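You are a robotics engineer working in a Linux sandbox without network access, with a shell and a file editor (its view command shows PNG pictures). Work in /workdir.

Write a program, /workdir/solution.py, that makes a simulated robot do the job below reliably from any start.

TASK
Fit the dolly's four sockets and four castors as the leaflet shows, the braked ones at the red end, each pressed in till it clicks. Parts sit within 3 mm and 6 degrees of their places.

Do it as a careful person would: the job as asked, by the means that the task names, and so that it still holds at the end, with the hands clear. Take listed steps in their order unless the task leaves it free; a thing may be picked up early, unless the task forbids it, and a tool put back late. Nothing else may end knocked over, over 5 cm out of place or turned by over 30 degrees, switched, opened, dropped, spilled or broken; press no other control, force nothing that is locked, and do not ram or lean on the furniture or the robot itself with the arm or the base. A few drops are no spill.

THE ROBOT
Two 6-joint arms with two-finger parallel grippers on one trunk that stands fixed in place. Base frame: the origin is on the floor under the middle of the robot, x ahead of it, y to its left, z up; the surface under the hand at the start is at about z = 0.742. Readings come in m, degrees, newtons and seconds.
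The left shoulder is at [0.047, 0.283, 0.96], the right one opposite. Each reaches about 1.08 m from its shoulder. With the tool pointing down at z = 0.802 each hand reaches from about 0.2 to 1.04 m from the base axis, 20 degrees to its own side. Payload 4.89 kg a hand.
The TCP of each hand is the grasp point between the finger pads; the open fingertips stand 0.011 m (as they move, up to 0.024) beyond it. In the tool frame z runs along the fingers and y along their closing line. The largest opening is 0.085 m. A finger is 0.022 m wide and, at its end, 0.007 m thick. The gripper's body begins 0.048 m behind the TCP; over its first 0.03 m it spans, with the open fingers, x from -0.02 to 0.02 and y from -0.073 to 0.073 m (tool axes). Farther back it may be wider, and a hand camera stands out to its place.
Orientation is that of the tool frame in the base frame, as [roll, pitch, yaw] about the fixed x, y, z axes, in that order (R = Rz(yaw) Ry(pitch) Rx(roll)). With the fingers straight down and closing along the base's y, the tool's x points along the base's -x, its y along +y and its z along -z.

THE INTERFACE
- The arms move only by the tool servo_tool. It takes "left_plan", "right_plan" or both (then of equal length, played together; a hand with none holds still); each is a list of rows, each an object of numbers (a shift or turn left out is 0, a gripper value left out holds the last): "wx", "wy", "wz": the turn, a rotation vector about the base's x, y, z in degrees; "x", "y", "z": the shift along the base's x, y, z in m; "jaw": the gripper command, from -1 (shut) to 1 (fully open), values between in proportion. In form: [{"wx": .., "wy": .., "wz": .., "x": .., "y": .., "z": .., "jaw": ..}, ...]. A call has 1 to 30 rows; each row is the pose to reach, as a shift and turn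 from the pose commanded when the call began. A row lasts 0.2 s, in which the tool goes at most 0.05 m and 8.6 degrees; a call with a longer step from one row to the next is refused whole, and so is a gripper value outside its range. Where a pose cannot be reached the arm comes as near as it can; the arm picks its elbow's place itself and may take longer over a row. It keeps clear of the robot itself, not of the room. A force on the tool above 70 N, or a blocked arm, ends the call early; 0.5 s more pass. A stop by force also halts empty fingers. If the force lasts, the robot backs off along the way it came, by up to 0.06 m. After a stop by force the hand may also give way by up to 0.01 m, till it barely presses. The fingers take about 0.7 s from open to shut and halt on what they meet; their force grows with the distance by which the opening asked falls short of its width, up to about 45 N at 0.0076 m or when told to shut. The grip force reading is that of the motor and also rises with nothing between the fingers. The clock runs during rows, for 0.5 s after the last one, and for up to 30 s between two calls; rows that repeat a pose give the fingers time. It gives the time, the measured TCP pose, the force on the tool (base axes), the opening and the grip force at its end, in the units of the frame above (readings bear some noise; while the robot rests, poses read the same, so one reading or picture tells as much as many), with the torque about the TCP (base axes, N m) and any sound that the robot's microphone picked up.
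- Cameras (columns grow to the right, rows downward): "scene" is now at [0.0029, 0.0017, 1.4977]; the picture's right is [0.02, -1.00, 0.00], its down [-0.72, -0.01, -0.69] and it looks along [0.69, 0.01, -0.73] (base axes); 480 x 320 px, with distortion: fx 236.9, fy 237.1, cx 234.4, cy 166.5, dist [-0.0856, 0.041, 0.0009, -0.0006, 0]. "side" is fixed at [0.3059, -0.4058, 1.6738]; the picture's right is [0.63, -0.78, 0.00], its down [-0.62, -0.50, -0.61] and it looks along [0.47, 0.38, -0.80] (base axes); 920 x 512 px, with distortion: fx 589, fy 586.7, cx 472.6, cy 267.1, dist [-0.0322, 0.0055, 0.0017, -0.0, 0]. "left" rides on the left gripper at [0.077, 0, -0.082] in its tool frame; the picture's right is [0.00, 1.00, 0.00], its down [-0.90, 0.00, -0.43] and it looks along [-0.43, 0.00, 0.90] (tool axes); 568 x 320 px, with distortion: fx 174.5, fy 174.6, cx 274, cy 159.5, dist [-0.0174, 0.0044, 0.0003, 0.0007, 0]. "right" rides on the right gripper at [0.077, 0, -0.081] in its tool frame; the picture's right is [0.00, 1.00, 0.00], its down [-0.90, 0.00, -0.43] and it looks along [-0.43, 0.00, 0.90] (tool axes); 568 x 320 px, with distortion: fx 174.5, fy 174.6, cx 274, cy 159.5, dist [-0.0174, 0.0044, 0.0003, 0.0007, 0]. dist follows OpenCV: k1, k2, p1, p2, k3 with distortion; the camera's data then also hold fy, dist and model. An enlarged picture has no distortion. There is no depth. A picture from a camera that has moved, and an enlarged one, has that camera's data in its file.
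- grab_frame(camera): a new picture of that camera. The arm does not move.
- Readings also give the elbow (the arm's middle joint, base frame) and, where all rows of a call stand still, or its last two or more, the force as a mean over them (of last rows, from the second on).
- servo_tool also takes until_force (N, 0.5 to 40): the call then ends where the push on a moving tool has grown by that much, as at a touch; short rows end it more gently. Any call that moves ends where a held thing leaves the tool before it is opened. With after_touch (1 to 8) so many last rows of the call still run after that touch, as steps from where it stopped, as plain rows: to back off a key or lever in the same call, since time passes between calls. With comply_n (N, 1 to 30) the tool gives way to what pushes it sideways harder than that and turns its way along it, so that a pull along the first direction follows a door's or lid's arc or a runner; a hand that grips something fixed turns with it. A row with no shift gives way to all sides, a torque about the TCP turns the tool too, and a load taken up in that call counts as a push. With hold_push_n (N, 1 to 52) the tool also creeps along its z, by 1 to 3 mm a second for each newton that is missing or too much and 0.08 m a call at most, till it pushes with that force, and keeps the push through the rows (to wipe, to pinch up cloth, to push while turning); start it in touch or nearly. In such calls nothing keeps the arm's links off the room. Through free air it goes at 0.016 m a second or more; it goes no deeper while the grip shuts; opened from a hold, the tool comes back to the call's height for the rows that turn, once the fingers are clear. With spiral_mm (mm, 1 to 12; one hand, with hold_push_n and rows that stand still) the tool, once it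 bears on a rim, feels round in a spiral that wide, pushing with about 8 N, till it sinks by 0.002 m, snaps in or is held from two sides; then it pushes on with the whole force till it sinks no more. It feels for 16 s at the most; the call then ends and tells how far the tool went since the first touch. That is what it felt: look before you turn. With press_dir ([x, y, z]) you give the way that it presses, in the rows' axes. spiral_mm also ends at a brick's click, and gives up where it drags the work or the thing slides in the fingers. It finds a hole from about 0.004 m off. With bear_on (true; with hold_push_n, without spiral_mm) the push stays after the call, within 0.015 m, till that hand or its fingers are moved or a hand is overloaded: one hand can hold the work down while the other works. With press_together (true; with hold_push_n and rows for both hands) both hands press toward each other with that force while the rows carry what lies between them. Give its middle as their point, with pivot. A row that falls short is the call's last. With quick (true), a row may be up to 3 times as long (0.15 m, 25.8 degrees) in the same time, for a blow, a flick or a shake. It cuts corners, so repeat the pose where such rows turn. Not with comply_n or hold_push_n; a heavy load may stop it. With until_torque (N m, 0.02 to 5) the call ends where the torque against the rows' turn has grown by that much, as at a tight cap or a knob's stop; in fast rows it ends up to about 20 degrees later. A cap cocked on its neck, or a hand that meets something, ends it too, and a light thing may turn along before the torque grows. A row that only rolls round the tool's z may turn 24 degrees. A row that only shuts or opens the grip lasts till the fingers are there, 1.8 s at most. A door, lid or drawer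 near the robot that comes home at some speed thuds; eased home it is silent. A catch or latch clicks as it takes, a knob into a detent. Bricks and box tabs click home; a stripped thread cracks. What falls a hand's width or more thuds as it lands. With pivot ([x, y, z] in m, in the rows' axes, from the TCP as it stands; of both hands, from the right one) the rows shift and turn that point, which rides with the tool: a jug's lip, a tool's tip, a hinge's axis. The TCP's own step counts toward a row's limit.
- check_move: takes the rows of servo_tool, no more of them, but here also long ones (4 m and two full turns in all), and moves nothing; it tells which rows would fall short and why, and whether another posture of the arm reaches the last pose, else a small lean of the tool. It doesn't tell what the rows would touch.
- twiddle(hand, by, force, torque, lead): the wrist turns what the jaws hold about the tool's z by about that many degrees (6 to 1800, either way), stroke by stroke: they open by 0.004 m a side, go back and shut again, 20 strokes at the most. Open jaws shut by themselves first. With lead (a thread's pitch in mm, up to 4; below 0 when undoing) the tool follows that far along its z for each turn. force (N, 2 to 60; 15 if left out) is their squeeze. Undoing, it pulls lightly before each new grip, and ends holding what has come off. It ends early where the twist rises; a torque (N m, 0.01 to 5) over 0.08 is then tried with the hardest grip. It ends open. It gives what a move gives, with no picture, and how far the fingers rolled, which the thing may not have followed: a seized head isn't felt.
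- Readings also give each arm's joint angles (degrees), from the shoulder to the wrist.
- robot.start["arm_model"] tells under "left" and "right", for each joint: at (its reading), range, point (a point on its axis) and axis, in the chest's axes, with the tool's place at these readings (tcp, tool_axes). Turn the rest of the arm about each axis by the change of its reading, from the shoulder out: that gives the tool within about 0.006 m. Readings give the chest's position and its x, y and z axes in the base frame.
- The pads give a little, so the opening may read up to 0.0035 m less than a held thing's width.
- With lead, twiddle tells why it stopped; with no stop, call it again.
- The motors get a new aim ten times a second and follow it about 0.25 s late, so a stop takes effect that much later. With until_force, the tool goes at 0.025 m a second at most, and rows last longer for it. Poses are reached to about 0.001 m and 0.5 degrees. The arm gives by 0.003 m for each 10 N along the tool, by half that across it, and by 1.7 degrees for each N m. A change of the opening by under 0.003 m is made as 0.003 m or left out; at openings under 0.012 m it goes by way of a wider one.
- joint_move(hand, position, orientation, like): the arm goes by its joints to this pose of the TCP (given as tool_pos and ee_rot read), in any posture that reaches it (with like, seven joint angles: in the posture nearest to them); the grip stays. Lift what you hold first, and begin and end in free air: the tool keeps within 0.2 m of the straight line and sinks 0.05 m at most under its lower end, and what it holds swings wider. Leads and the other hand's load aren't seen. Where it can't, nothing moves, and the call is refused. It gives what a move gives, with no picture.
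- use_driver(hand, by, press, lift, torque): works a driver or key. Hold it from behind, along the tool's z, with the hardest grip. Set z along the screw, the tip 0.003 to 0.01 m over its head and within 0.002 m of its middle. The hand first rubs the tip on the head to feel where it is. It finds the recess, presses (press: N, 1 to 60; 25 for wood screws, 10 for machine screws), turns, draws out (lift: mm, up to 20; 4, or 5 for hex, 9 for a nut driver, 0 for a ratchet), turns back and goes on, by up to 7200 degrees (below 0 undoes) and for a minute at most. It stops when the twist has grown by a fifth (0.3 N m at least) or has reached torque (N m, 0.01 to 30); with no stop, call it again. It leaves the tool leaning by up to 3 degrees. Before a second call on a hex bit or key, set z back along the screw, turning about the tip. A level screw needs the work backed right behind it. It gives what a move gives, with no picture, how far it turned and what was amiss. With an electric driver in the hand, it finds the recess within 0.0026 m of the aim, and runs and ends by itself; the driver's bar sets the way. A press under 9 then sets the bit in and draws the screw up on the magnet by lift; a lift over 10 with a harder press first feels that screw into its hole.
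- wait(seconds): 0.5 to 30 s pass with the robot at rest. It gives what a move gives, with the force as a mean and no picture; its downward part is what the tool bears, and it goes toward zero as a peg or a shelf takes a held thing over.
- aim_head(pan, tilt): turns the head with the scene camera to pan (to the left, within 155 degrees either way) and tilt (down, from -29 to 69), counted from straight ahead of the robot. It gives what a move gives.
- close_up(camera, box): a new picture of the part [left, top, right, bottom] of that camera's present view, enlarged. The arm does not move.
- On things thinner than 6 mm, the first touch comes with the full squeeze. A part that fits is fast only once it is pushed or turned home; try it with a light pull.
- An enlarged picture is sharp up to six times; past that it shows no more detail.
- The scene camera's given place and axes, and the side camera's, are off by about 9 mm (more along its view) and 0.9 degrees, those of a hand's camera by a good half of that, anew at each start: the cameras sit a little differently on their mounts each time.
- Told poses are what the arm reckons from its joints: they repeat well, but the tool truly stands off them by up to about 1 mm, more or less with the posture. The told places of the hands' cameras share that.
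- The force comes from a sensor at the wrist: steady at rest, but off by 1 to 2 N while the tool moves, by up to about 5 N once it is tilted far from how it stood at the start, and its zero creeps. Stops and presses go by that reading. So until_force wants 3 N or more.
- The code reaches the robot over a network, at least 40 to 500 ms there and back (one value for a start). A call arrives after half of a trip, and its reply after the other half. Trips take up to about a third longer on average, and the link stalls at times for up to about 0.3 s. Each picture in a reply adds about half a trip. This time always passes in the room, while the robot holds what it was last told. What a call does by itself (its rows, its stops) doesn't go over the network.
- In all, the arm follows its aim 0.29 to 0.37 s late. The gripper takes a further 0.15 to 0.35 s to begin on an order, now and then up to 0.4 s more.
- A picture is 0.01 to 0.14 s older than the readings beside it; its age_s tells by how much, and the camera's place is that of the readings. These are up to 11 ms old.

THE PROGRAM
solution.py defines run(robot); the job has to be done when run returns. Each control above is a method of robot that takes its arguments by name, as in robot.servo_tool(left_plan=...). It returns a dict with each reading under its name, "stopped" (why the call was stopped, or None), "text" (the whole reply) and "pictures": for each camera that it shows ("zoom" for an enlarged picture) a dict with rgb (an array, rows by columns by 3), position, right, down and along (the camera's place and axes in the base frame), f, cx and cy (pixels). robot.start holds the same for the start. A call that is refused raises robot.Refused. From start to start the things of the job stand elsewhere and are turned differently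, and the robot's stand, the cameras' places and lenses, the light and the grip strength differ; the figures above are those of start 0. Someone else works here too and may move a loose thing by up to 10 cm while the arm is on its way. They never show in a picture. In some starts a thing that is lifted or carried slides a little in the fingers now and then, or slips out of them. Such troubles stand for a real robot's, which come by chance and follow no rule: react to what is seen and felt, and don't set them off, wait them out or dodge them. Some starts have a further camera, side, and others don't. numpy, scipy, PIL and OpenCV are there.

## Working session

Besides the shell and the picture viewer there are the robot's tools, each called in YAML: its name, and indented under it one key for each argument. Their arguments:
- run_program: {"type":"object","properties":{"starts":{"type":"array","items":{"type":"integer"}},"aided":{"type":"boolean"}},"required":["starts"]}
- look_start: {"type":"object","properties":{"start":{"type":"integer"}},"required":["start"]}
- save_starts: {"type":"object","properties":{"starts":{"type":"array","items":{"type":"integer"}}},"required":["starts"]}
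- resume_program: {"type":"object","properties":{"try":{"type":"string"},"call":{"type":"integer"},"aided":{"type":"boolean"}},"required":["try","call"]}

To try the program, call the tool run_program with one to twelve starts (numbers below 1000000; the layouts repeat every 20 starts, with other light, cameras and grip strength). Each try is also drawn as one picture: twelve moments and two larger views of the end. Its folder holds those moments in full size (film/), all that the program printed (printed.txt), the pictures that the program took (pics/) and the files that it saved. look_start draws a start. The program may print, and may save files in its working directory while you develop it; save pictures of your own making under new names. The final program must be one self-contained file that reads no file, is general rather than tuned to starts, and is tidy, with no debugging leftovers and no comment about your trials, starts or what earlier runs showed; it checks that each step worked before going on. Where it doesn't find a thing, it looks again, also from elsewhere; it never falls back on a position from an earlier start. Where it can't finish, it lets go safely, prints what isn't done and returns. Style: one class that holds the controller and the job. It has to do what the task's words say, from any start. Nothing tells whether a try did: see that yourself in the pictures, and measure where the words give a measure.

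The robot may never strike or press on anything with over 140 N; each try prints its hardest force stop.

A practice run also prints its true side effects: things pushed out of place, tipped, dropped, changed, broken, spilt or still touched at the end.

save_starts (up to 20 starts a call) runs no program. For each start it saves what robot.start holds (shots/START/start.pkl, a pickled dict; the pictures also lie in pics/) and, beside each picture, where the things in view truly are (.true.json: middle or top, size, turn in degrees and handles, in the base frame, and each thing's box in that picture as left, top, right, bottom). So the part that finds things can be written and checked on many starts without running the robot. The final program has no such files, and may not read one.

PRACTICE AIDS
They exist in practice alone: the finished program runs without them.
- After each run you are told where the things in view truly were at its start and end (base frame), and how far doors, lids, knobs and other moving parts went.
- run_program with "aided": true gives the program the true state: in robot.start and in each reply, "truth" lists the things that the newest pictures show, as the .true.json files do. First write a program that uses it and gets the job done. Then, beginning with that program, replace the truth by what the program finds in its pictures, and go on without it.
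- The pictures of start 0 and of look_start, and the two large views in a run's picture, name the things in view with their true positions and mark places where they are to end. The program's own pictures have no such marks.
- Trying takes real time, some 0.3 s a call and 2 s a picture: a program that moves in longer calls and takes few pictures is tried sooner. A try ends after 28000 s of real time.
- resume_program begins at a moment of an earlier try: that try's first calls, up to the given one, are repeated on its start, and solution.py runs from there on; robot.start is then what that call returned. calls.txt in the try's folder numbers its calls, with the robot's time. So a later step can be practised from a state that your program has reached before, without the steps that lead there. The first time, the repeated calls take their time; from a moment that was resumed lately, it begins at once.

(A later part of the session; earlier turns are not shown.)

```bash
cd /workdir/dev; cat p00_head.py p10_geom.py p15_models.py
```

```text
"""Fits the dolly's four sockets and four castors as its leaflet shows."""
import re

import cv2
import numpy as np
from scipy import ndimage
from scipy.spatial.transform import Rotation


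class DollyJob:
    """The controller and the job. Lengths are in metres and angles in degrees unless a name says otherwise."""

    SIDE = {"left": 1, "right": -1}
    UP = np.array([0.0, 0.0, 1.0])
    DOWN = np.diag([-1.0, 1.0, -1.0])
    OPEN = 0.085
    LIMITS = np.array([[-165, -90, 14, -60, 25, -170], [165, 107, 158, 268, 155, 170]])
    MOUNT_SPREAD = np.array([0.004, 0.004, 0.006, 0.012, 0.012, 0.012])
    ARM_ERROR = 4e-4
    SIZE_ERROR = 0.01

    TABLE = 0.742
    AREA = np.array([[0.3, -0.8], [1.3, 0.8]])
    CELL = 0.002
    RADII = np.array([0.0035, 0.008, 0.015, 0.022, 0.042, 0.062])
    PAINTS = ("black", "grey", "red", "wood", "paper", "green")
    WOOD_OVER_TABLE = np.array([0.62, 0.36, 0.35])

    PARTS = {"socket": 4, "braked": 2, "plain": 2}
    HOLES = np.array([(x, y, 0.042) for x in (-0.125, 0.125) for y in (-0.085, 0.085)])
    HOMES = {"socket": (0, 1, 2, 3), "braked": (0, 1), "plain": (2, 3)}
    SHANK = {"socket": 0.024, "braked": 0.018, "plain": 0.018}
    LET_GO = {"socket": 0.011, "braked": 0.0, "plain": 0.0}
    TALLEST = 0.09
    FLANGE = 0.008
    AXLE = np.array([0.017, 0, 0.0397])
    WHEEL = 0.025
    FITS = ((0.005, 0.011, 0), (0.0025, 0.008, 1), (0.001, 0.0045, 2.5), (0, 0.0025, 5))
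    REGRASP = 4
    SETBACKS = 16

    def __init__(self, robot):
        self.robot = robot
        self.reading = robot.start
        self.random = np.random.default_rng(0)
        self.lens = robot.start["pictures"]
        self.seat = {hand: np.linalg.inv(self.tool(hand)) @ self.told_pose(self.lens[hand]) for hand in self.SIDE}
        self.mount = {hand: np.eye(4) for hand in self.SIDE}
        self.calibrated = set()
        self.shapes = {"socket": self.socket_shape(), "braked": self.castor_shape(True), "plain": self.castor_shape(False),
                       "board": self.board_shape(), "rack": self.rack_shape(), "pegs": self.pegs_shape(),
                       "leaflet": self.leaflet_shape(), "red end": self.shape(self.board_shape()["solids"][1:2], 1)}
        self.grasps = {kind: self.grasp_table(kind) for kind in self.PARTS}
        self.things = []
        self.surveyed = False
        self.worktop = None
        self.board = None
        self.fitted = {}
        self.held = None
        self.clicked = False

    # ------------------------------------------------------------------ geometry

    @staticmethod
    def turn(vector):
        """Rotation matrices of rotation vectors (radians)."""
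        vector = np.asarray(vector, float)
        return Rotation.from_rotvec(vector.reshape(-1, 3)).as_matrix().reshape(vector.shape + (3,))

    @classmethod
    def about(cls, axis, degrees):
        """Rotation matrices about the axis with that number."""
        return cls.turn(np.radians(degrees)[..., None] * np.eye(3)[axis])

    @staticmethod
    def pose(rot=np.eye(3), pos=(0, 0, 0)):
        rot, pos = np.asarray(rot, float), np.asarray(pos, float)
        out = np.zeros(np.broadcast_shapes(rot.shape[:-2], pos.shape[:-1]) + (4, 4))
        out[..., :3, :3], out[..., :3, 3], out[..., 3, 3] = rot, pos, 1
        return out

    @staticmethod
    def carry(pose, points):
        """Points (n, 3) of a frame, seen from outside it; poses may be stacked."""
        return np.asarray(points) @ np.swapaxes(pose[..., :3, :3], -1, -2) + pose[..., None, :3, 3]

    @staticmethod
    def unit(vectors):
        return vectors / np.maximum(np.linalg.norm(vectors, axis=-1, keepdims=True), 1e-12)

    @staticmethod
    def angle(a, b):
        """Degrees between unit vectors."""
        return np.degrees(np.arccos(np.clip(np.sum(a * b, -1), -1, 1)))

    @classmethod
    def frame(cls, y, z):
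        """The rotation with that z axis whose y axis is nearest to the given one."""
        x = cls.unit(np.cross(y, z))
        return np.stack([x, np.cross(z, x), z], -1)

    @classmethod
    def raised(cls, poses, height):
        return cls.pose(pos=np.multiply.outer(height, cls.UP)) @ poses

    @classmethod
    def backed(cls, poses, distance):
        """Tool poses drawn back along the fingers."""
        return poses @ cls.pose(pos=-np.multiply.outer(distance, cls.UP))

    @staticmethod
    def apart(a, b):
        """The distance and the angle between two poses."""
        return np.linalg.norm((a - b)[:3, 3]), np.degrees(Rotation.from_matrix(a[:3, :3] @ b[:3, :3].T).magnitude())

    # ------------------------------------------------------------------ shapes, drawn in millimetres

    @classmethod
    def loft(cls, paint, rings, flat=False):
        """A convex solid through rings of corners. Of a flat one, a mere mark, only the last ring shows."""
        rings = np.asarray(rings, float) / 1000
        onward = np.roll(rings, -1, 1)
        middle = rings.mean((0, 1))
        caps = np.cross(rings[[0, -1], 1] - rings[[0, -1], 0], rings[[0, -1], 2] - rings[[0, -1], 1])
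        sides = np.cross(onward[1:] - rings[:-1], rings[1:] - onward[:-1])
        faces = cls.unit(np.concatenate([caps[:1, None] + 0 * rings[:1], sides, caps[1:, None] + 0 * rings[:1]]))
        anchors = np.concatenate([rings[:1], rings])
        faces *= np.sign(np.sum(faces * (anchors - middle), -1, keepdims=True))
        planes = np.concatenate([faces, -np.sum(faces * anchors, -1, keepdims=True)], -1)
        edges = np.stack([rings, onward, faces[:-1], faces[1:]], 2)
        if not flat:
            sides = faces[1:-1]
            edges = np.concatenate([edges, np.stack([rings[:-1], rings[1:], sides, np.roll(sides, 1, 1)], 2)])
        return {"paint": paint, "flat": flat, "corners": rings.reshape(-1, 3),
                "planes": np.concatenate([planes[[0, -1], 0], planes[1:-1].reshape(-1, 4)]),
                "edges": (edges[-1] if flat else edges).reshape(-1, 4, 3)}

    @classmethod
    def lathe(cls, paint, profile, at=(0, 0, 0), axis=2, sides=24, flat=False):
        """A round solid from (radius, height) pairs."""
        phi = 2 * np.pi * np.arange(sides) / sides
        rings = [np.stack([r * np.cos(phi), r * np.sin(phi), h + 0 * phi], 1) for r, h in profile]
        return cls.loft(paint, np.roll(rings, axis + 1, -1) + at, flat)

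    @classmethod
    def prism(cls, paint, outline, y0, y1):
        """An outline in x and z, drawn out along y."""
        return cls.loft(paint, [[(x, y, z) for x, z in outline] for y in (y0, y1)])

    @classmethod
    def block(cls, paint, xs, ys, zs):
        return cls.prism(paint, [(xs[0], zs[0]), (xs[1], zs[0]), (xs[1], zs[1]), (xs[0], zs[1])], *ys)

    @classmethod
    def shape(cls, solids, spacing):
        """Solids joined into a rigid thing, with points strewn along its edges."""
        a, b, face1, face2 = np.concatenate([s["edges"] for s in solids]).transpose(1, 0, 2)
        length = np.linalg.norm(b - a, axis=1)
        count = np.ceil(length / spacing + 0.0137).astype(int)
        edge = np.repeat(np.arange(len(a)), count)
        share = (np.arange(len(edge)) - np.repeat(np.cumsum(count) - count, count) + 0.5) / count[edge]
        corners = np.concatenate([s["corners"] for s in solids])
        solids = [s for s in solids if not s["flat"]]
        planes = [s["planes"] for s in solids]
        return {"solids": solids, "corners": corners, "middle": (corners.min(0) + corners.max(0)) / 2,
                "planes": np.concatenate(planes).astype(np.float32), "starts": np.cumsum([0] + [len(p) for p in planes[:-1]]),
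                "points": a[edge] + share[:, None] * (b - a)[edge], "along": cls.unit(b - a)[edge],
                "faces": np.stack([face1, face2])[:, edge], "length": (length / count)[edge],
                "crease": cls.angle(face1, face2)[edge] > 25}

    @staticmethod
    def pierce(shape, a, b, margin=0.0):
        """For segments from a to b: the share at which each enters each solid, 2 where it misses."""
        normals, offsets = shape["planes"][:, :3].T, shape["planes"][:, 3] + np.float32(margin)
        first = np.asarray(a, np.float32) @ normals + offsets
        rise = np.asarray(b, np.float32) @ normals + offsets - first
        rise[np.abs(rise) < 1e-9] = 1e-9
        share = -first / rise
        enter = np.maximum.reduceat(np.where(rise < 0, share, 0), shape["starts"], 1).clip(0)
        leave = np.minimum.reduceat(np.where(rise > 0, share, 1), shape["starts"], 1).clip(None, 1)
        return np.where(enter < leave, enter, 2)

    @staticmethod
    def distance(shape, points):
        """How far points lie outside a shape; near its edges rather too little."""
        levels = np.asarray(points, np.float32) @ shape["planes"][:, :3].T + shape["planes"][:, 3]
        return np.maximum.reduceat(levels, shape["starts"], -1).min(-1)

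    @classmethod
    def socket_shape(cls):
        """A socket; z runs along its bore, from under the flange upward."""
        return cls.shape([cls.lathe("black", [(13.3, 0), (14, 0.7), (14, 7.3), (13.3, 8)], sides=32),
                          cls.lathe("black", [(8.1, -24), (8.9, -23.2), (8.9, 0)], sides=32),
                          cls.lathe("black", [(6.6, 1), (6.6, 8.01)], flat=True),
                          cls.lathe("black", [(5.6, -1), (5.6, -24.01)], flat=True)], 0.0015)

    @classmethod
    def castor_shape(cls, braked):
        """A castor; z runs along its stem, from the stem's shoulder to the wheel, which trails along x."""
        axle = (17, 0, 39.7)
        fork = [(-16, 10.1), (18, 10.1), (24.7, 35.2), (24, 44.3), (17, 48.3), (9.1, 44.3)]
        solids = [cls.lathe("red" if braked else "grey", [(23.1, -10), (25.05, -7), (25.05, 7), (23.1, 10)], axle, 1, 32),
                  cls.lathe("grey", [(4, -17), (5, -16), (5, 0)], sides=16),
                  cls.lathe("grey", [(16, 0), (16, 6.2)]),
                  cls.block("grey", (-16, 18), (-14, 14), (8.4, 10.1)),
                  cls.lathe("black", [(16.5, -10.3), (16.5, 10.3)], axle, 1, 16)]
        for side in (-1, 1):
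            solids += [cls.prism("grey", fork, 12.4 * side, 14 * side),
                       cls.lathe("grey", [(4, 0), (4, 15.6 * side)], axle, 1, 12, flat=True)]
        if braked:
            solids += [cls.block("grey", (18, 40.5), (-10, 10), (8.3, 10.2)),
                       cls.block("red", (40.5, 55.4), (-11.6, 11.6), (7.2, 13))]
        return cls.shape(solids, 0.002)

    @classmethod
    def board_shape(cls):
        """The board; x points away from its red end."""
        solids = [cls.block("wood", (-159.5, 170), (-125, 125), (0, 14)), cls.block("red", (-170, -159.5), (-125, 125), (0, 14))]
        for x, y, top in cls.HOLES * 1000:
            solids += [cls.block("wood", (x - 30, x + 30), (y - 30, y + 30), (14, top)),
                       cls.lathe("black", [(9.1, 20), (9.1, top + 0.01)], (x, y, 0), sides=48, flat=True)]
            solids += [cls.lathe("grey", [(3.8, 40), (3.8, top + 1.5)], (x + by, y + by, 0), sides=12, flat=True) for by in (-21, 21)]
        return cls.shape(solids, 0.006)

    @classmethod
    def rack_shape(cls):
        """The castors' holder."""
        return cls.shape([cls.block("wood", (-85, 85), (-95, 95), (0, 24))]
                         + [cls.lathe("black", [(5.4, 5), (5.4, 24.01)], (x, y, 0), flat=True)
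                            for x in (-45, 45) for y in (-52, 52)], 0.006)

    @classmethod
    def pegs_shape(cls):
        """The sockets' holder."""
        return cls.shape([cls.block("wood", (-65, 65), (-65, 65), (0, 15))]
                         + [cls.lathe("wood", [(4.3, 15), (4.3, 28)], (x, y, 0), sides=12)
                            for x in (-34, 34) for y in (-34, 34)], 0.005)

    @classmethod
    def leaflet_shape(cls):
        """The leaflet, which stands like a tent."""
        return cls.shape([cls.prism("paper", [(-96.5, 0), (96.5, 0), (0, 265)], -210, 210)], 0.01)

    @staticmethod
    def fingertips(width):
        """How far the fingertips stand beyond the TCP at an opening."""
        return np.sqrt(0.0567 ** 2 - (width / 2 - 0.0055) ** 2) - 0.032

    @classmethod
    def hand_shape(cls, width):
        """The fingers and the palm in the tool frame."""
        gap, tip = 500 * width, 1000 * cls.fingertips(width)
        solids = [cls.block("black", (-20, 20), (-42, 42), (-120, -48))]
        for side in (-1, 1):
            back = [(gap + 6, tip - 5), (gap + 11, tip - 7), (gap + 17, tip - 38), (gap + 3, tip - 38)]
            knuckle = [(gap + 1, tip - 38), (gap + 20, tip - 36), (gap + 36, tip - 46), (76, -80), (10, -80)]
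            solids += [cls.block("black", (-11, 11), (side * gap, side * (gap + 6.7)), (tip - 37.5, tip))]
            solids += [cls.loft("black", [[(x, side * y, z) for y, z in outline] for x in (-half, half)])
                       for outline, half in ((back, 8), (knuckle, 15))]
        return cls.shape(solids, 0.002)

    @classmethod
    def hand_balls(cls, width):
        """Balls that fill the hand, as centres in the tool frame and radii."""
        gap, tip = 500 * width, 1000 * cls.fingertips(width)
        finger = [(x, gap + 3.5, tip - back, 3.5) for x in (-7.7, 0, 7.7) for back in (3.2, 9, 16, 25)]
        finger += [(0, gap + 9, tip - 18, 8), (0, gap + 9, tip - 29, 8), (0, gap + 15, tip - 47, 15),
                   (0, gap / 2 + 35, tip / 2 - 55, 15), (0, 40, -66, 15), (0, 14, -64, 15)]
        body = [(0, 0, -92, 42), (0, 0, -135, 42), (0, 0, -180, 42), (50, 0, -105, 22), (80, 0, -92, 22), (-42, 0, -135, 22)]
        balls = np.array(finger + [(x, -y, z, r) for x, y, z, r in finger] + body) / 1000
        return balls[:, :3], balls[:, 3]
```

```bash
cd /workdir/dev; cat p20_fit.py p25_search.py
```

```text
    # ------------------------------------------------------------------ fitting shapes to edges in pictures

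    def camera_pose(self, view):
        return view["told"] @ self.mount[view["camera"]]

    def project(self, view, points):
        """Pixels and depths of points in the base frame."""
        camera = self.camera_pose(view)
        local = (points - camera[:3, 3]) @ camera[:3, :3]
        depth = np.maximum(local[..., 2:], 1e-3)
        return local[..., :2] / depth * view["f"] + view["centre"], depth[..., 0]

    def outline(self, shape, pose, view, screens):
        """The edge points of a shape that a picture must show: numbers, places, pixels, normals in the picture."""
        eye = self.camera_pose(view)[:3, 3]
        own_eye = (eye - pose[:3, 3]) @ pose[:3, :3]
        facing = np.sum(shape["faces"] * self.unit(own_eye - shape["points"]), -1)
        rim = (facing[0] > 0) != (facing[1] > 0)
        index = np.flatnonzero(rim | (shape["crease"] & (facing.min(0) > 0.1)))
        points = self.carry(pose, shape["points"][index])
        pixels, depth = self.project(view, points)
        keep = np.all((pixels > 4) & (pixels < view["size"] - 5), 1) & (depth > 0.02)
        for other, at in [(shape, pose)] + view["screens"] + list(screens):
            if keep.any():
                inverse = np.linalg.inv(at)
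                hits = self.pierce(other, self.carry(inverse, points[keep]), self.carry(inverse, [eye]), 2e-4)
                keep[keep] = hits.min(1) > 1
        index, points, pixels, depth = index[keep], points[keep], pixels[keep], depth[keep]
        step = self.project(view, points + 1e-4 * shape["along"][index] @ pose[:3, :3].T)[0] - pixels
        shown = np.linalg.norm(step, axis=1) * depth / view["f"] / 1e-4
        weight = shape["length"][index] * np.minimum(shown, 1) * np.where(rim[index], 1, 0.4)
        return index, points, pixels, self.unit(step) @ [[0, 1], [-1, 0]], depth, weight

    @staticmethod
    def nearest_edges(view, pixels, normals, reach):
        """Offset along each normal to the likeliest edge within reach (pixels), and how clear that edge is."""
        span = int(reach) + 3
        steps = np.arange(-span, span + 1, dtype=np.float32)
        lines = pixels[:, None] + steps[:, None] * normals[:, None]
        aside = 1.5 * normals[:, None] @ [[0, 1], [-1, 0]]
        profile = sum(cv2.remap(view["image"], (lines + side * aside).astype(np.float32), None, cv2.INTER_LINEAR,
                                borderMode=cv2.BORDER_REPLICATE) for side in (-1, 0, 1)) / 3
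        slope = np.linalg.norm(profile[:, 2:] - profile[:, :-2], axis=2)
        before, here, after = slope[:, :-2], slope[:, 1:-1], slope[:, 2:]
        contrast = here / (profile[:, 2:-2].mean(2) + 40)
        clear = contrast ** 2 / (contrast ** 2 + 0.12 ** 2) * ((here >= before) & (here > after))
        best = np.argmax(clear * contrast ** 0.25 * np.exp(-(steps[2:-2] / reach) ** 2), 1)
        before, here, after, clear = (a[np.arange(len(best)), best] for a in (before, here, after, clear))
        return steps[2:-2][best] + np.clip(0.5 * (before - after) / np.minimum(before - 2 * here + after, -1e-6), -1, 1), clear

    @staticmethod
    def best_shift(view, pixels, normals, weight, reach):
        """The shift within reach (pixels) that lays an outline best on like-directed edges."""
        step = max(reach / 12, 1.0)
        image = view["image"]
        gx, gy = (cv2.Sobel(image, cv2.CV_32F, *order) / (4 * image.mean(2, keepdims=True) + 160) for order in ((1, 0), (0, 1)))
        xx, yy, xy = (gx * gx).sum(2), (gy * gy).sum(2), (gx * gy).sum(2)
        field = cv2.GaussianBlur(np.dstack([xx - yy, 2 * xy]) / (xx + yy + 0.2 ** 2)[..., None], (0, 0), 0.7 * step)
        grid = np.arange(-reach, reach + 1e-6, step)
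        shifts = np.stack(np.meshgrid(grid, grid), -1).reshape(-1, 2)
        seen = cv2.remap(field, (shifts[:, None] + pixels).astype(np.float32), None, cv2.INTER_LINEAR)
        wanted = np.c_[normals[:, 0] ** 2 - normals[:, 1] ** 2, 2 * normals[:, 0] * normals[:, 1]] * weight[:, None]
        return shifts[np.argmax(np.einsum("spk,pk->s", seen, wanted))]

    def fit(self, shape, pose, views, spread, reaches=(4, 3, 2, 1.2, 0.8, 0.6), screens=(), axes=np.eye(3), search=0,
            calibrate=False):
        """Pulls a shape onto the edges in the views. Gives its pose and the share of its outline that is borne out.

        spread is how far it may shift (m) and turn (degrees) along the axes; reaches (mm) is how far edges are
        sought in each round. Each view may shift a little as the arm errs; with calibrate the camera's seat is
        found as well."""
        views = [dict(view) for view in views]
        prior = np.concatenate([spread[:3], np.radians(spread[3:]), self.MOUNT_SPREAD * (1 if calibrate else 1e-4),
                                np.full(3 * len(views), self.ARM_ERROR if len(views) > 1 else 1e-6), [self.SIZE_ERROR]]) ** -2.0
        total = np.zeros(len(prior))
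        borne = 0
        for done, reach in enumerate(reaches):
            middle = self.carry(pose, [shape["middle"]])[0]
            rows, misses, sigmas, weights, expected = [], [], [], [], 1e-9
            for number, view in enumerate(views):
                _, points, pixels, normals, depth, weight = self.outline(shape, pose, view, screens)
                if len(points) < 5:
                    continue
                camera = self.camera_pose(view)
                pitch = depth / view["f"]
                shift = np.zeros(2)
                if search and done < 2:
                    shift = self.best_shift(view, pixels, normals, weight, search / 1000 / pitch.mean() / (1 + done))
                offset, clear = self.nearest_edges(view, pixels + shift, normals, max(reach / 1000 / pitch.mean(), 2))
                offset = offset + normals @ shift
                own = np.c_[normals, -np.sum(normals * (pixels - view["centre"]), 1) / view["f"]]
                push = own @ camera[:3, :3].T
                row = np.zeros((len(points), len(prior)))
                row[:, :3], row[:, 3:6] = push @ axes, np.cross(points - middle, push) @ axes
                row[:, 6:9], row[:, 9:12] = -own, -np.cross((points - camera[:3, 3]) @ camera[:3, :3], own)
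                row[:, 12 + 3 * number:15 + 3 * number] = -push
                row[:, -1] = np.sum(push * (points - points.mean(0)), 1)
                rows.append(row)
                misses.append(offset * pitch)
                sigmas.append(np.hypot(0.6 * pitch, 2e-4))
                weights.append(weight * clear)
                expected += weight.sum()
            if not rows:
                return pose, 0.0
            rows, misses, sigmas, weights = map(np.concatenate, (rows, misses, sigmas, weights))
            step = np.zeros(len(prior))
            for tight in ((4, 1, 0.5, 0.3) if search and done < 2 else (0.5, 0.3, 0.2, 0.2)):
                scale = np.maximum(sigmas, tight * reach / 1000)
                trust = weights / 0.004 / (scale ** 2 + (misses - rows @ step) ** 2)
                step = np.linalg.solve(rows.T @ (rows * trust[:, None]) + np.diag(prior),
                                       rows.T @ (trust * misses) - prior * total)
            total[:-1] += step[:-1]
            borne = np.sum(weights * np.exp(-((misses - rows @ step) / (2 * sigmas)) ** 2)) / expected
            spin = self.turn(axes @ step[3:6])
            pose = self.pose(spin, middle + axes @ step[:3] - spin @ middle) @ pose
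            for number, view in enumerate(views):
                view["told"] = self.pose(pos=step[12 + 3 * number:15 + 3 * number]) @ view["told"]
            if calibrate:
                name = views[0]["camera"]
                self.mount[name] = self.mount[name] @ self.pose(self.turn(step[9:12]), step[6:9])
        return pose, borne

    def view_of(self, camera, picture):
        """A picture made ready for fitting."""
        rgb = np.asarray(picture["rgb"], np.float32)
        return {"camera": camera, "told": self.told_pose(picture),
                "f": picture["f"], "centre": np.array([picture["cx"], picture["cy"]]),
                "size": np.array(rgb.shape[1::-1]), "image": cv2.GaussianBlur(rgb, (0, 0), 0.7), "screens": []}

    # ------------------------------------------------------------------ finding shapes by their colours

    def silhouette(self, view, placed, rim=0):
        """The pixels that some shapes, each with its pose, cover, and a rim of so many pixels."""
        mask = np.zeros(view["size"][::-1], np.uint8)
        for shape, pose in placed:
            for solid in shape["solids"]:
                pixels, depth = self.project(view, self.carry(pose, solid["corners"]))
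                if depth.max() > 0.02:
                    cv2.fillConvexPoly(mask, cv2.convexHull(np.rint(pixels.clip(-2e4, 2e4)).astype(np.int32)), 1)
        return cv2.dilate(mask, np.ones((2 * rim + 1, 2 * rim + 1), np.uint8)) > 0

    def placed(self, things):
        return [(self.shapes[thing["kind"]], thing["pose"]) for thing in things]

    def odds(self, view, explained):
        """How much each pixel speaks for each paint, judged against the table's own colour in that picture."""
        colour = np.log(cv2.GaussianBlur(view["image"], (0, 0), 1) + 5)
        seen = self.silhouette(view, [(self.worktop, np.eye(4))]) & ~self.silhouette(view, view["screens"], 6)
        bare = seen & ~self.silhouette(view, self.placed(self.things))
        if bare.mean() > 0.08:
            green = colour[bare] @ [-1, 2, -1]
            colour -= np.median(colour[bare][green >= np.median(green)], 0)
        else:
            colour -= np.median(colour, (0, 1)) - self.WOOD_OVER_TABLE
        hue = colour[..., ::2] - colour[..., 1:2]
        blur = 0.05 + 2 / (view["image"].mean(2) + 5)
        shares = []
        for first, last in np.array([[(0, 0), (0.03, 0.04)], [(0.19, 0.04), (0.6, -0.4)], [(0.1, 0.26), (0.24, 0.24)], [(1, 0.1), (3, 0.1)]]):
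            along = np.clip((hue - first) @ (last - first) / np.sum((last - first) ** 2), 0, 1)
            shares.append((1 + np.sum((hue - first - along[..., None] * (last - first)) ** 2, 2) / blur ** 2) ** -3)
        table, wood, neutral, red = shares / np.sum(shares, 0)
        light = 1 / (1 + np.exp(-(colour.mean(2) - 0.05) / 0.1))
        odds = np.dstack([neutral * (1 - 1.3 * light) - table - wood - red, neutral - table - 0.7 * wood - 0.5 * red,
                          1.5 * red - table - wood - 0.7 * neutral, wood - table, neutral + 0.3 * wood - table, table])
        return odds.astype(np.float32) * (seen & ~self.silhouette(view, self.placed(explained), 3))[..., None]

    def stencil(self, shape, sight, count):
        """Points spread evenly over what shows of a shape from one side, their paints, and the area that they cover."""
        across = self.unit(np.cross(sight, np.eye(3)[np.argmin(np.abs(sight))]))
        axes = np.array([across, np.cross(sight, across)])
        extent = shape["corners"] @ axes.T
        low, size = extent.min(0), np.ptp(extent, axis=0)
        grid = (low + size * (np.arange(3 * count)[:, None] * [0.7548777, 0.5698403] % 1)) @ axes
        shares = self.pierce(shape, grid + 0.5 * sight, grid - 0.5 * sight)
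        hit = np.flatnonzero(shares.min(1) < 1)
        area, hit = size.prod() * len(hit) / len(grid), np.resize(hit, count)
        paints = np.array([self.PAINTS.index(solid["paint"]) for solid in shape["solids"]])
        return grid[hit] + (0.5 - shares[hit].min(1, keepdims=True)) * sight, paints[shares[hit].argmin(1)], area

    def stencils(self, shape):
        """Stencils of a shape for sides all round."""
        if "stencils" not in shape:
            rise = np.linspace(-0.995, 0.995, 200)
            sights = self.about(2, 137.508 * np.arange(200)) @ [1, 0, 0] * np.sqrt(1 - rise ** 2)[:, None] + rise[:, None] * self.UP
            shape["stencils"] = (sights, *map(np.array, zip(*(self.stencil(shape, sight, 128) for sight in sights))))
        return shape["stencils"]

    def support(self, shape, poses, views, odds, count=128):
        """For each pose, the area (m2, over all views) whose colours speak for the shape, less that against it."""
        sights, points, paints, areas = self.stencils(shape)
        total = 0
        for view, odd in zip(views, odds):
            local = (np.linalg.inv(self.camera_pose(view)) @ poses).astype(np.float32)
            middle = local[:, :3, :3] @ shape["middle"] + local[:, :3, 3]
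            side = np.argmax(np.einsum("nij,ni->nj", local[:, :3, :3], -middle) @ sights.T, 1)
            seen = self.carry(local, points[side, :count].astype(np.float32))
            pixels = seen[..., :2] / np.maximum(seen[..., 2:], 1e-3) * np.float32(view["f"]) + np.float32(view["centre"] + 0.5)
            pixels = pixels.clip(0, view["size"] - 1).astype(int)
            inside = np.all((pixels > 0) & (pixels < view["size"] - 1), -1)
            total = total + areas[side] * np.mean(odd[pixels[..., 1], pixels[..., 0], paints[side, :count]] * inside, 1)
        return total

    def climb(self, shape, poses, views, odds, shift, spin):
        """The few best supported poses that are reached from the given ones by ever smaller random steps."""
        scores = self.support(shape, poses, views, odds, 48)
        for keep, size in zip((300, 300, 200, 150, 100, 70, 50, 40, 30, 20), np.geomspace(1, 0.12, 10)):
            poses = poses[np.argsort(-scores)[:keep]]
            steps = self.random.normal(size=(2, len(poses), 12, 3)) * size * (np.arange(12) > 0)[:, None]
            middle = self.carry(poses, [shape["middle"]])
            rots = self.turn(steps[0] * np.radians(spin)) @ poses[:, None, :3, :3]
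            tried = self.pose(rots, middle + steps[1] * np.array(shift) - rots @ shape["middle"])
            scores = self.support(shape, tried.reshape(-1, 4, 4), views, odds, 48 if keep > 150 else 128).reshape(-1, 12)
            poses, scores = tried[np.arange(len(tried)), scores.argmax(1)], scores.max(1)
        return poses[np.argsort(-scores)], np.sort(scores)[::-1]

    def find_furniture(self, kind, views):
        """A large thing that stands flat on the table, sought where nothing known is; None if it doesn't show."""
        shape, odds = self.shapes[kind], [self.odds(view, self.things) for view in views]
        places = self.random.uniform([0.45, -0.6, self.TABLE], [1.25, 0.6, self.TABLE], (6000, 3))
        yaws = self.random.uniform(-1, 1, len(places)) * (40 if kind == "leaflet" else 180)
        pose = self.climb(shape, self.pose(self.about(2, yaws), places), views, odds, [0.025, 0.025, 0], [0, 0, 12])[0][0]
        pose, edges = self.fit(shape, pose, views, [0.01, 0.01, 1e-5, 0.01, 0.01, 4], (12, 8, 6, 4, 3), self.placed(self.things))
        if kind == "board":
            ways = pose @ self.pose(self.about(2, np.array([0, 180])))
            pose = ways[np.argmax(self.support(self.shapes["red end"], ways, views, odds))]
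        return {"kind": kind, "pose": pose} if edges > 0.25 else None

    def sample(self, view, picture, points):
        """A picture's values at points, zero outside it, and which points it shows."""
        pixels = self.project(view, points)[0] + 0.5
        shown = np.all((pixels > 0) & (pixels < view["size"]), -1)
        pixels = pixels.clip(0, view["size"] - 1).astype(int)
        return shown * picture[pixels[..., 1], pixels[..., 0]], shown

    def slab(self, outline):
        """The table's top as a shape, from its outline."""
        return self.shape([self.loft("green", [1000 * np.c_[outline, np.full(len(outline), self.TABLE - dz)] for dz in (0.001, 0)])], 1)

    def find_worktop(self, views):
        """The table's top, as the hull of its colour in the views."""
        self.worktop = self.slab(cv2.boxPoints((self.AREA.mean(0), self.AREA[1] - self.AREA[0], 0)))
        grid = np.moveaxis(np.mgrid[self.AREA[0, 0]:self.AREA[1, 0]:0.005, self.AREA[0, 1]:self.AREA[1, 1]:0.005, self.TABLE:1], 0, -1)[:, :, 0]
        green = np.max([self.sample(view, self.odds(view, [])[..., self.PAINTS.index("green")], grid)[0] for view in views], 0)
        patches = ndimage.label(ndimage.binary_opening(green > 0.7, iterations=3))[0]
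        largest = patches == 1 + np.argmax(np.bincount(patches.ravel(), minlength=2)[1:])
        if largest.mean() > 0.1:
            self.worktop = self.slab(cv2.approxPolyDP(cv2.convexHull(np.float32(grid[largest, :2])), 0.006, True)[:, 0])

    def on_worktop(self, places):
        """How far places lie inside the table's edge."""
        sides = self.worktop["planes"][2:]
        return -(places[..., :2] @ sides[:, :2].T + sides[:, 3]).max(-1)

    def spots(self, views, low, high, step):
        """Places between two corners where the views agree on the colours of a part not yet known, the best first."""
        grid = np.moveaxis(np.mgrid[low[0]:high[0]:step, low[1]:high[1]:step, 0.014:0.08:0.009], 0, -1) + self.TABLE * self.UP
        known = [thing for thing in self.things if thing["kind"] in self.PARTS or thing["kind"] == "leaflet"]
        known.append({"kind": "red end", "pose": self.board["pose"]})
        total, count = 0, 0.4
        for view in views:
            pitch = np.linalg.norm(self.camera_pose(view)[:3, 3] - grid.mean((0, 1, 2))) / view["f"]
            likeness = cv2.GaussianBlur(self.odds(view, known)[..., 1:3].max(2).clip(0, 1), (0, 0), 0.007 / pitch)
            likeness, shown = self.sample(view, np.sqrt(np.maximum(likeness - 0.05, 0)), grid)
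            total, count = total + likeness, count + shown
        likeness = total / count * (self.on_worktop(grid[:, :, :1]) > 0.012)
        peaks = (likeness == ndimage.maximum_filter(likeness, int(0.04 / step))) & (likeness > 0.3)
        return grid[peaks][np.argsort(-likeness[peaks])]

    def find_part(self, kinds, point, views):
        """The likeliest part near a point; None if no shape is borne out there."""
        odds = [self.odds(view, [thing for thing in self.things if thing["kind"] in self.PARTS]) for view in views]
        guesses = []
        for kind in kinds:
            shape = self.shapes[kind]
            size = np.ptp(shape["corners"], axis=0).max()
            rots = Rotation.random(6000, self.random).as_matrix()
            places = point + self.random.normal(size=(len(rots), 3)) * (0.002 + size / 6) - rots @ shape["middle"]
            poses, scores = self.climb(shape, self.pose(rots, places), views, odds, size / 14, 14)
            axes = poses[:, :3, 2:3] if kind == "socket" else poses[:, :3, :3]
            alike = np.einsum("aij,bij->abj", axes, axes).min(2) > np.cos(np.radians(20))
            guesses += [(scores[n], kind, poses[n]) for n in np.flatnonzero(~np.tril(alike, -1).any(1))[:3]]
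        found = []
        for score, kind, pose in guesses:
            if score >= 0.8 * max(guess[0] for guess in guesses):
                pose, edges = self.fit(self.shapes[kind], pose, views, [0.005] * 3 + [12] * 3, screens=self.placed(self.things))
                found.append((edges * self.support(self.shapes[kind], pose[None], views, odds)[0], kind, pose))
        if not found:
            return None
        merit, kind, pose = max(found, key=lambda entry: entry[0])
        pose, edges = self.polish(kind, pose, views, odds)
        return {"kind": kind, "pose": pose} if merit > 5e-5 and edges > 0.42 else None

    def polish(self, kind, pose, views, odds):
        """The best of some fits that start from slightly different turns of a part."""
        shape = self.shapes[kind]
        if kind == "socket":
            level = np.cross(self.UP + [1e-3, 0, 0], pose[:3, 2])
            pose = self.pose(self.frame(level, pose[:3, 2]), pose[:3, 3])
        pivot = shape["middle"] if kind == "socket" else self.AXLE
        starts = [pose @ self.pose(rot, pivot - rot @ pivot) for rot in self.about(1, np.array([0, -3, 3, -7, 7]))]
        return max((self.fit(shape, start, views, [0.003] * 3 + [8] * 3, (2.5, 1.5, 1, 0.7, 0.6), self.placed(self.things))
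                    for start in starts), key=lambda result: result[1] * self.support(shape, result[0][None], views, odds)[0] ** 0.5)
```

```bash
cd /workdir/dev; cat p30_arm.py p40_room.py p50_look.py
```

```text
    # ------------------------------------------------------------------ the arms

    def call(self, control, **arguments):
        reply = getattr(self.robot, control)(**arguments)
        if "left_tool_pos" in reply:
            self.reading = reply
        self.clicked |= bool(re.search(r"heard:.*(snap|click)", reply["text"]))
        return reply

    def tool(self, hand):
        rot = Rotation.from_euler("xyz", self.reading[hand + "_ee_rot"], degrees=True).as_matrix()
        return self.pose(rot, self.reading[hand + "_tool_pos"])

    def width(self, hand):
        return self.reading[hand + "_grip_width"]

    def force(self, hand):
        return np.array(self.reading[hand + "_contact_force"])

    def arm_root(self, hand):
        return np.array([0.06, 0.42 * self.SIDE[hand], 0.96])

    def joints(self, hand, poses):
        """Joint angles for tool poses, with the elbow up; not a number where a pose is out of reach."""
        side, x, z = self.SIDE[hand], poses[..., :3, 0], poses[..., :3, 2]
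        wrist = poses[..., :3, 3] - 0.242 * z - self.arm_root(hand)
        with np.errstate(invalid="ignore"):
            heading = np.arctan2(wrist[..., 1], wrist[..., 0]) + side * np.arcsin(0.134 / np.hypot(wrist[..., 0], wrist[..., 1]))
            ahead = np.stack([np.cos(heading), np.sin(heading), 0 * heading], -1)
            across = np.cross(self.UP, ahead)
            link = self.unit(np.cross(z, across))
            out, rise = np.sum((wrist - 0.1 * link) * ahead, -1), (wrist - 0.1 * link)[..., 2]
            elbow = np.arccos((out ** 2 + rise ** 2 - 0.425 ** 2 - 0.392 ** 2) / (2 * 0.425 * 0.392))
            shoulder = np.arctan2(out, rise) - np.arctan2(0.392 * np.sin(elbow), 0.425 + 0.392 * np.cos(elbow))
            angles = np.degrees(np.stack([
                -side * heading, shoulder, elbow, shoulder + elbow - np.arctan2(-link[..., 2], np.sum(link * ahead, -1)),
                np.arccos(np.clip(side * np.sum(z * across, -1), -1, 1)),
                side * np.arctan2(-np.sum(x * np.cross(link, z), -1), -np.sum(x * link, -1))], -1))
        return angles

    def reachable(self, hand, poses, margin=0):
        angles = self.joints(hand, poses)
        return np.all((angles > self.LIMITS[0] + margin) & (angles < self.LIMITS[1] - margin), -1)

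    def arm_frames(self, hand, angles):
        """For joint angles: the tool's poses, the elbow's places and the frames at the forearm's end."""
        side = self.SIDE[hand]
        base, shoulder, elbow, pitch, lean, roll = np.moveaxis(angles, -1, 0)
        plane = self.about(2, -side * base)
        bend = self.arm_root(hand) + plane @ self.about(1, shoulder) @ [0, 0, 0.425]
        end = bend + plane @ self.about(1, shoulder + elbow) @ [0, 0, 0.392]
        wrist = plane @ self.about(1, shoulder + elbow - pitch)
        rot = wrist @ self.about(0, side * (90 - lean)) @ self.about(2, side * roll) @ self.DOWN
        return self.pose(rot, end + wrist @ [0.1, -0.134 * side, 0] + 0.242 * rot[..., 2]), bend, self.pose(wrist, end)

    def line(self, start, end, step=0.04):
        """Poses along the straight way between two poses."""
        spin = Rotation.from_matrix(end[:3, :3] @ start[:3, :3].T).as_rotvec()
        shift = end[:3, 3] - start[:3, 3]
        count = int(np.ceil(max(np.linalg.norm(shift) / step, np.degrees(np.linalg.norm(spin)) / 7.5, 1)))
        share = np.arange(1, count + 1)[:, None] / count
        return self.pose(self.turn(share * spin) @ start[:3, :3], start[:3, 3] + share * shift)

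    def swing(self, hand, start, end):
        """Poses along the way on which all joints turn evenly, a row apart."""
        first, last = self.joints(hand, np.array([start, end]))
        poses = self.arm_frames(hand, first + np.linspace(0, 1, 241)[:, None] * (last - first))[0]
        spins = Rotation.from_matrix(poses[1:, :3, :3] @ poses[:-1, :3, :3].transpose(0, 2, 1)).magnitude()
        rows = np.cumsum(np.maximum(np.linalg.norm(np.diff(poses[:, :3, 3], axis=0), axis=1) / 0.04, np.degrees(spins) / 7))
        marks = np.linspace(0, rows[-1], int(rows[-1]) + 2)[1:-1]
        return np.concatenate([poses[1 + np.searchsorted(rows, marks)], [end]])

    def follow(self, hand, poses, opening=None, **options):
        """Leads the tool through poses. Gives the reason why it was stopped, if it was."""
        start = self.tool(hand)
        poses = np.concatenate([poses, poses[-1:]])
        for first in range(0, len(poses), 30):
            batch = poses[first:first + 30]
            spins = Rotation.from_matrix(batch[:, :3, :3] @ start[:3, :3].T).as_rotvec(degrees=True)
            rows = [dict(zip(("x", "y", "z", "wx", "wy", "wz"), map(float, row)))
                    for row in np.c_[batch[:, :3, 3] - start[:3, 3], spins]]
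            if opening is not None:
                rows[0]["jaw"] = self.jaw(opening)
            stopped = self.call("servo_tool", **{hand + "_plan": rows}, **options)["stopped"]
            if stopped:
                return stopped
            start = batch[-1]
        return None

    def jaw(self, opening):
        return float(np.clip(2 * opening / self.OPEN - 1, -1, 1))

    def grip(self, hand, opening):
        self.call("servo_tool", **{hand + "_plan": [{"jaw": self.jaw(opening)}]})

    # ------------------------------------------------------------------ taking pictures

    def told_pose(self, picture):
        axes = np.array([picture["right"], picture["down"], picture["along"]], float).T
        return self.pose(Rotation.from_matrix(axes).as_matrix(), picture["position"])

    def close_up(self, hand, point, radius):
        """An enlarged view from a hand's camera of the ball round a point."""
        lens = self.lens[hand]
        local = np.linalg.solve(self.tool(hand) @ self.seat[hand] @ self.mount[hand], [*point, 1])[:3]
        size = np.array(lens["rgb"].shape[1::-1])
        share = lens["f"] * radius * np.linalg.norm(local) / local[2] ** 2 / size[1]
        half = size * np.clip(share, 1 / 12, 1 / 2)
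        middle = np.clip(np.array([lens["cx"], lens["cy"]]) + lens["f"] * local[:2] / local[2], half, size - half)
        box = [float(side) for side in (*(middle - half), *(middle + half))]
        view = self.view_of(hand, self.call("close_up", camera=hand, box=box)["pictures"]["zoom"])
        view["screens"] = [(self.hand_shape(self.width(hand)), self.tool(hand))]
        return view

    def vantage(self, hand, point, rot, distance, below=0.0):
        """Tool poses from which a point lies so far from the camera and so many degrees below its axis."""
        camera = self.seat[hand] @ self.mount[hand]
        sight = camera[:3, 3] + distance * camera[:3, :3] @ self.about(0, -below) @ self.UP
        return self.pose(rot, point - rot @ sight)


    # ------------------------------------------------------------------ keeping clear of what stands on the table

    def heights(self, without=None):
        """A map of how high the things on the table stand."""
        heights = np.full(np.rint((self.AREA[1] - self.AREA[0]) / self.CELL).astype(int), self.TABLE, np.float32)
        for shape, pose in self.placed(self.others(without)):
            corners = self.carry(pose, shape["corners"])
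            bounds = (np.array([corners.min(0), corners.max(0)])[:, :2] - self.AREA[0]) / self.CELL + [[-1], [2]]
            low, high = bounds.clip(0, heights.shape).astype(int)
            cells = np.mgrid[low[0]:high[0], low[1]:high[1]].reshape(2, -1)
            places, top = self.AREA[0] + cells.T * self.CELL, corners[:, 2].max()
            ends = [self.carry(np.linalg.inv(pose), np.c_[places, np.full(len(places), z)]) for z in (top, self.TABLE)]
            shares = self.pierce(shape, *ends, -self.CELL / 4).min(1)
            heights[tuple(cells)] = np.maximum(heights[tuple(cells)], top - shares * (top - self.TABLE))
        return heights

    def others(self, thing):
        return [other for other in self.things if other is not thing]

    def relief(self, heights, aside, above):
        """For each size of ball, a map of how high its centre has to stay to keep those margins."""
        maps = []
        for radius in self.RADII:
            step = max(int((radius + aside) / self.CELL / 5), 1)
            coarse = cv2.dilate(heights, np.ones((step, step), np.uint8))[::step, ::step]
            span = (1.04 * radius + aside) / self.CELL / step
            out = np.hypot(*np.mgrid[-int(span):int(span) + 1, -int(span):int(span) + 1]) / span
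            lowest = np.max([cv2.dilate(coarse, np.uint8(out <= outer)) + (1.04 * radius + above) * np.sqrt(1 - inner ** 2)
                             for inner, outer in ((0, 0.55), (0.55, 0.85), (0.85, 1))], 0)
            maps.append((lowest, self.CELL * step))
        return maps

    def headroom(self, relief, centres, radii):
        """How far the lowest of some balls stays over the relief."""
        sizes = np.searchsorted(self.RADII, radii - 1e-6)
        least = np.inf
        for size in np.unique(sizes):
            lowest, cell = relief[size]
            chosen = centres[..., sizes == size, :]
            cells = np.clip((chosen[..., :2] - self.AREA[0]) / cell + 0.5, 0, np.array(lowest.shape) - 1).astype(int)
            least = np.minimum(least, (chosen[..., 2] - lowest[cells[..., 0], cells[..., 1]]).min(-1))
        return least

    def clearance(self, hand, poses, width, relief, load=()):
        """How far arm, hand and load stay over the relief at each tool pose; below zero where it is out of reach."""
        result = np.full(poses.shape[:-2], -1.0)
        able = self.reachable(hand, poses)
        poses = poses[able]
        if len(poses):
            _, elbow, wrist = self.arm_frames(hand, self.joints(hand, poses))
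            across = -0.134 * self.SIDE[hand]
            arm = np.concatenate([self.carry(wrist, [(0, 0, 0), (0, across / 2, 0), (0, across, 0), (0.1, across, 0)]),
                                  elbow[:, None] + np.linspace(0, 0.8, 4)[:, None] * (wrist[:, :3, 3] - elbow)[:, None]], 1)
            centres, radii = self.hand_balls(width)
            centres, radii = np.array([*centres, *load]), np.append(radii, np.zeros(len(load)))
            result[able] = np.minimum(self.headroom(relief, self.carry(poses, centres), radii),
                                      self.headroom(relief, arm, np.full(arm.shape[1], self.RADII[-1])))
        return result

    def load(self, hand):
        """Points of what a hand holds, in its tool frame."""
        if not self.held or self.held["hand"] != hand:
            return ()
        return self.carry(np.linalg.inv(self.held["grasp"]), self.shapes[self.held["kind"]]["corners"][::3])

    def route(self, hand, end, width):
        """A free way for the tool to a pose: up a little, across, and down."""
        heights, load = np.maximum(self.heights(), 0 if self.surveyed else self.TABLE + self.TALLEST), self.load(hand)
        tight, wide = self.relief(heights, 0, 0), self.relief(heights, 0.015, 0.015)

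        def climbs(pose):
            inward = self.unit((self.arm_root(hand) - pose[:3, 3]) * [1, 1, 0])
            ways = [pose[None]] + [self.line(pose, self.pose(pos=rise * (self.UP + back * inward)) @ pose)
                                   for rise in (0.03, 0.07, 0.12, 0.2, 0.3) for back in (0, 0.8)]
            floor = min(self.clearance(hand, pose[None], width, tight, load)[0], 0)
            return [way for way in ways if self.clearance(hand, way, width, tight, load).min() >= floor
                    and self.clearance(hand, way[-1:], width, wide, load)[0] > 0]

        ends = climbs(end)
        pairs = [(first, last) for first in climbs(self.tool(hand)) for last in ends]
        for first, last in sorted(pairs, key=lambda pair: pair[0][-1, 2, 3] + pair[1][-1, 2, 3]):
            across = self.swing(hand, first[-1], last[-1])
            if self.clearance(hand, across, width, wide, load).min() > 0:
                return np.concatenate([first, across, last[-2::-1]] + [[end]] * (len(last) > 1))
        raise RuntimeError(f"there is no free way for the {hand} hand")

    def cross(self, hand, end, opening=None):
        stopped = self.follow(hand, self.route(hand, end, max(self.width(hand), opening or 0)), opening)
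        if stopped or self.apart(self.tool(hand), end)[0] > 0.01:
            raise RuntimeError(f"the {hand} hand did not arrive ({stopped})")

    def rest(self, hand):
        pose = self.pose(self.DOWN, [0.43, 0.57 * self.SIDE[hand], 1.08])
        if self.apart(self.tool(hand), pose)[0] > 0.03:
            self.cross(hand, pose)

    def travel(self, hand, end, opening=None):
        """Takes a hand through free air to a pose, after the other hand has made way."""
        self.rest("left" if hand == "right" else "right")
        self.cross(hand, end, opening)

    def slide(self, hand, end, until_force=None):
        """Moves the tool straight to a pose, by touch if a force is given. Tells whether it was stopped."""
        if until_force:
            return bool(self.follow(hand, self.line(self.tool(hand), end, 0.004), until_force=until_force))
        return bool(self.follow(hand, self.line(self.tool(hand), end, 0.02)))

    # ------------------------------------------------------------------ looking over the table

    def middle(self, thing):
        return self.carry(thing["pose"], [self.shapes[thing["kind"]]["middle"]])[0]

    def home(self, kind, hole):
        """The pose of a part that is fitted at a hole of the board."""
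        return self.board["pose"] @ self.pose(pos=self.HOLES[hole] + (kind != "socket") * self.FLANGE * self.UP)

    def hole_of(self, thing):
        """The hole in which a part stands, if any."""
        for hole in range(len(self.HOLES)):
            offset = (thing["pose"] - self.home(thing["kind"], hole))[:3, 3]
            if np.hypot(*offset[:2]) < 0.005 and offset[2] < 0.018 and self.angle(thing["pose"][:3, 2], self.UP) < 12:
                return hole
        return None

    def loose(self, kind):
        return [thing for thing in self.things if thing["kind"] == kind and not thing.get("fitted")]

    def move_board(self, pose):
        """Takes over a new pose for the board and for what is fitted to it."""
        self.board["pose"] = pose
        for (kind, hole), thing in self.fitted.items():
            thing["pose"] = self.home(kind, hole)

    def vantages(self, hand, point, count):
        """Tool poses for looking at a point from well differing sides."""
        heights = np.maximum(self.heights(), self.TABLE + self.TALLEST)
        rots = self.about(2, np.arange(0, 360, 30))[:, None] @ self.about(1, np.array([25, 10, -10, -30, -45])) @ self.DOWN
        poses = np.concatenate([self.vantage(hand, point, rots.reshape(-1, 3, 3), distance, below)
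                                for below in (0, -22) for distance in (0.22, 0.27, 0.34)])
        poses = poses[self.reachable(hand, poses, 4) & (self.clearance(hand, poses, self.OPEN, self.relief(heights, 0.02, 0.008)) > 0)]
        eyes = (poses @ self.seat[hand])[:, :3, 3]
        sights = self.unit(eyes - point)
        rays = point + np.linspace(0.05, 0.2, 12)[:, None] * sights[:, None]
        hidden = self.headroom(self.relief(self.heights(), 0.005, 0), rays, np.zeros(12)) < 0
        cost = 8 * np.linalg.norm(eyes - point, axis=1) + 2 * hidden + (self.angle(sights, self.UP) / 58) ** 4
        angles, now, chosen = self.joints(hand, poses), self.joints(hand, self.tool(hand)), []
        while len(chosen) < min(count, len(poses)):
            best = np.argmin(cost + np.nan_to_num(np.abs(angles - now).max(1)) / 300)
            chosen.append(poses[best])
            cost, now = cost + 3 * np.exp(-(self.angle(sights, sights[best]) / 42) ** 2), angles[best]
        return chosen

    def look(self, hand, pose, point, radius):
        self.travel(hand, pose, self.OPEN)
        return self.close_up(hand, point, radius)

    def overview(self, variant):
        """Views of the whole worktop from above; each variant looks from other places."""
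        views = []
        for hand, side in self.SIDE.items():
            for y in (0.52, 0.28, 0.04):
                point = np.array([0.72 - 0.1 * (variant % 3), side * (y - 0.07 * (variant % 2)), self.TABLE])
                pose = self.vantage(hand, point, self.about(2, 90 * side) @ self.DOWN, 0.46, -12)
                views.append(self.look(hand, pose, [0.76, *point[1:]], 0.24))
        return views

    def calibrate(self, hand):
        """Finds how a hand's camera sits on its mount from looks at one block of the board."""
        relief = self.relief(np.maximum(self.heights(), self.TABLE + self.TALLEST), 0.03, 0.008)
        looks = ((0, 0, 0.2, -25), (0, -30, 0.2, 0), (90, 0, 0.2, 15), (90, 25, 0.2, -10), (-90, -20, 0.22, -20), (-90, 20, 0.2, 10))
        choices = []
        for block in self.carry(self.board["pose"], self.HOLES):
            poses = np.array([self.vantage(hand, block, self.about(2, yaw) @ self.about(1, tilt) @ self.DOWN, distance, below)
                              for yaw, tilt, distance, below in looks])
            poses = poses[self.clearance(hand, poses, self.OPEN, relief) > 0]
            choices.append((len(poses) - np.linalg.norm(block[:2] - [0.65, 0.1 * self.SIDE[hand]]), block, poses))
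        _, block, poses = max(choices, key=lambda choice: choice[0])
        views = [self.look(hand, pose, block, 0.055) for pose in poses]
        pose, edges = self.fit(self.shapes["board"], self.board["pose"], views, [0.01, 0.01, 3e-4, 0.01, 0.01, 3],
                               (3, 3, 3, 2, 1.2, 0.8, 0.6), search=16, calibrate=True)
        if edges < 0.5:
            self.mount[hand] = np.eye(4)
            raise RuntimeError("the board does not show where it was expected")
        self.move_board(pose)
        self.calibrated.add(hand)

    def settle(self, thing, views, reaches):
        """Corrects a large thing's pose a little. Tells whether the views bear it out."""
        pose, edges = self.fit(self.shapes[thing["kind"]], thing["pose"], views, [0.003, 0.003, 1e-5, 0.01, 0.01, 0.5], reaches,
                               self.placed(self.others(thing)))
        if edges > 0.4:
            thing["pose"] = pose
            self.move_board(self.board["pose"])
        return edges > 0.4

    def examine(self, point, kinds, hand=None):
        """Looks closely at a place and notes the part that lies there."""
        hand = hand or ("left" if point[1] > 0 else "right")
        views = [self.look(hand, pose, point, 0.07) for pose in self.vantages(hand, point, 3)]
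        spots = self.spots(views, point - 0.045, point + 0.045, 0.003) if views else []
        thing = self.find_part(kinds, min(spots, key=lambda spot: np.linalg.norm(spot - point)), views) if len(spots) else None
        if thing:
            self.things.append(thing)
            for holder in self.things:
                if holder["kind"] in ("rack", "pegs") and np.linalg.norm(self.middle(holder) - point) < 0.16:
                    self.settle(holder, views, (3, 2, 1, 0.7))
        return thing

    def missing(self):
        return [kind for kind, count in self.PARTS.items() if sum(thing["kind"] == kind for thing in self.things) < count]

    def furnish(self, views):
        """Finds the table's edge and the large things on it."""
        before, self.things = self.things, []
        self.find_worktop(views)
        for kind in ("board", "leaflet", "rack", "pegs"):
            thing = self.find_furniture(kind, views)
            if thing is None and kind in ("leaflet", "board"):
                self.things = before
                raise RuntimeError(f"the {kind} was not found")
            self.things += [thing] if thing else []
        self.board = self.things[0]
        self.things += self.fitted.values()
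        self.move_board(self.board["pose"])

    def survey(self, variant):
        """Finds the board, the holders, the leaflet and every loose part afresh."""
        self.surveyed = False
        views = self.overview(variant)
        self.furnish(views)
        for hand in sorted(self.SIDE.keys() - self.calibrated, reverse=True):
            self.calibrate(hand)
            if self.calibrated == self.SIDE.keys():
                self.furnish(views)
        visited, side = [], 1
        while self.missing() and len(visited) < 16:
            spots = [spot for spot in self.spots(views, *self.AREA, 0.004)
                     if all(np.linalg.norm((spot - place)[:2]) > 0.02 for place in visited)]
            if not spots:
                break
            visited.append(next((spot for spot in spots[:8 - sum(thing["kind"] in self.PARTS for thing in self.things)]
                                 if spot[1] * side > 0), spots[0]))
            side = np.sign(visited[-1][1])
            self.examine(visited[-1], self.missing())
        self.surveyed = True
```

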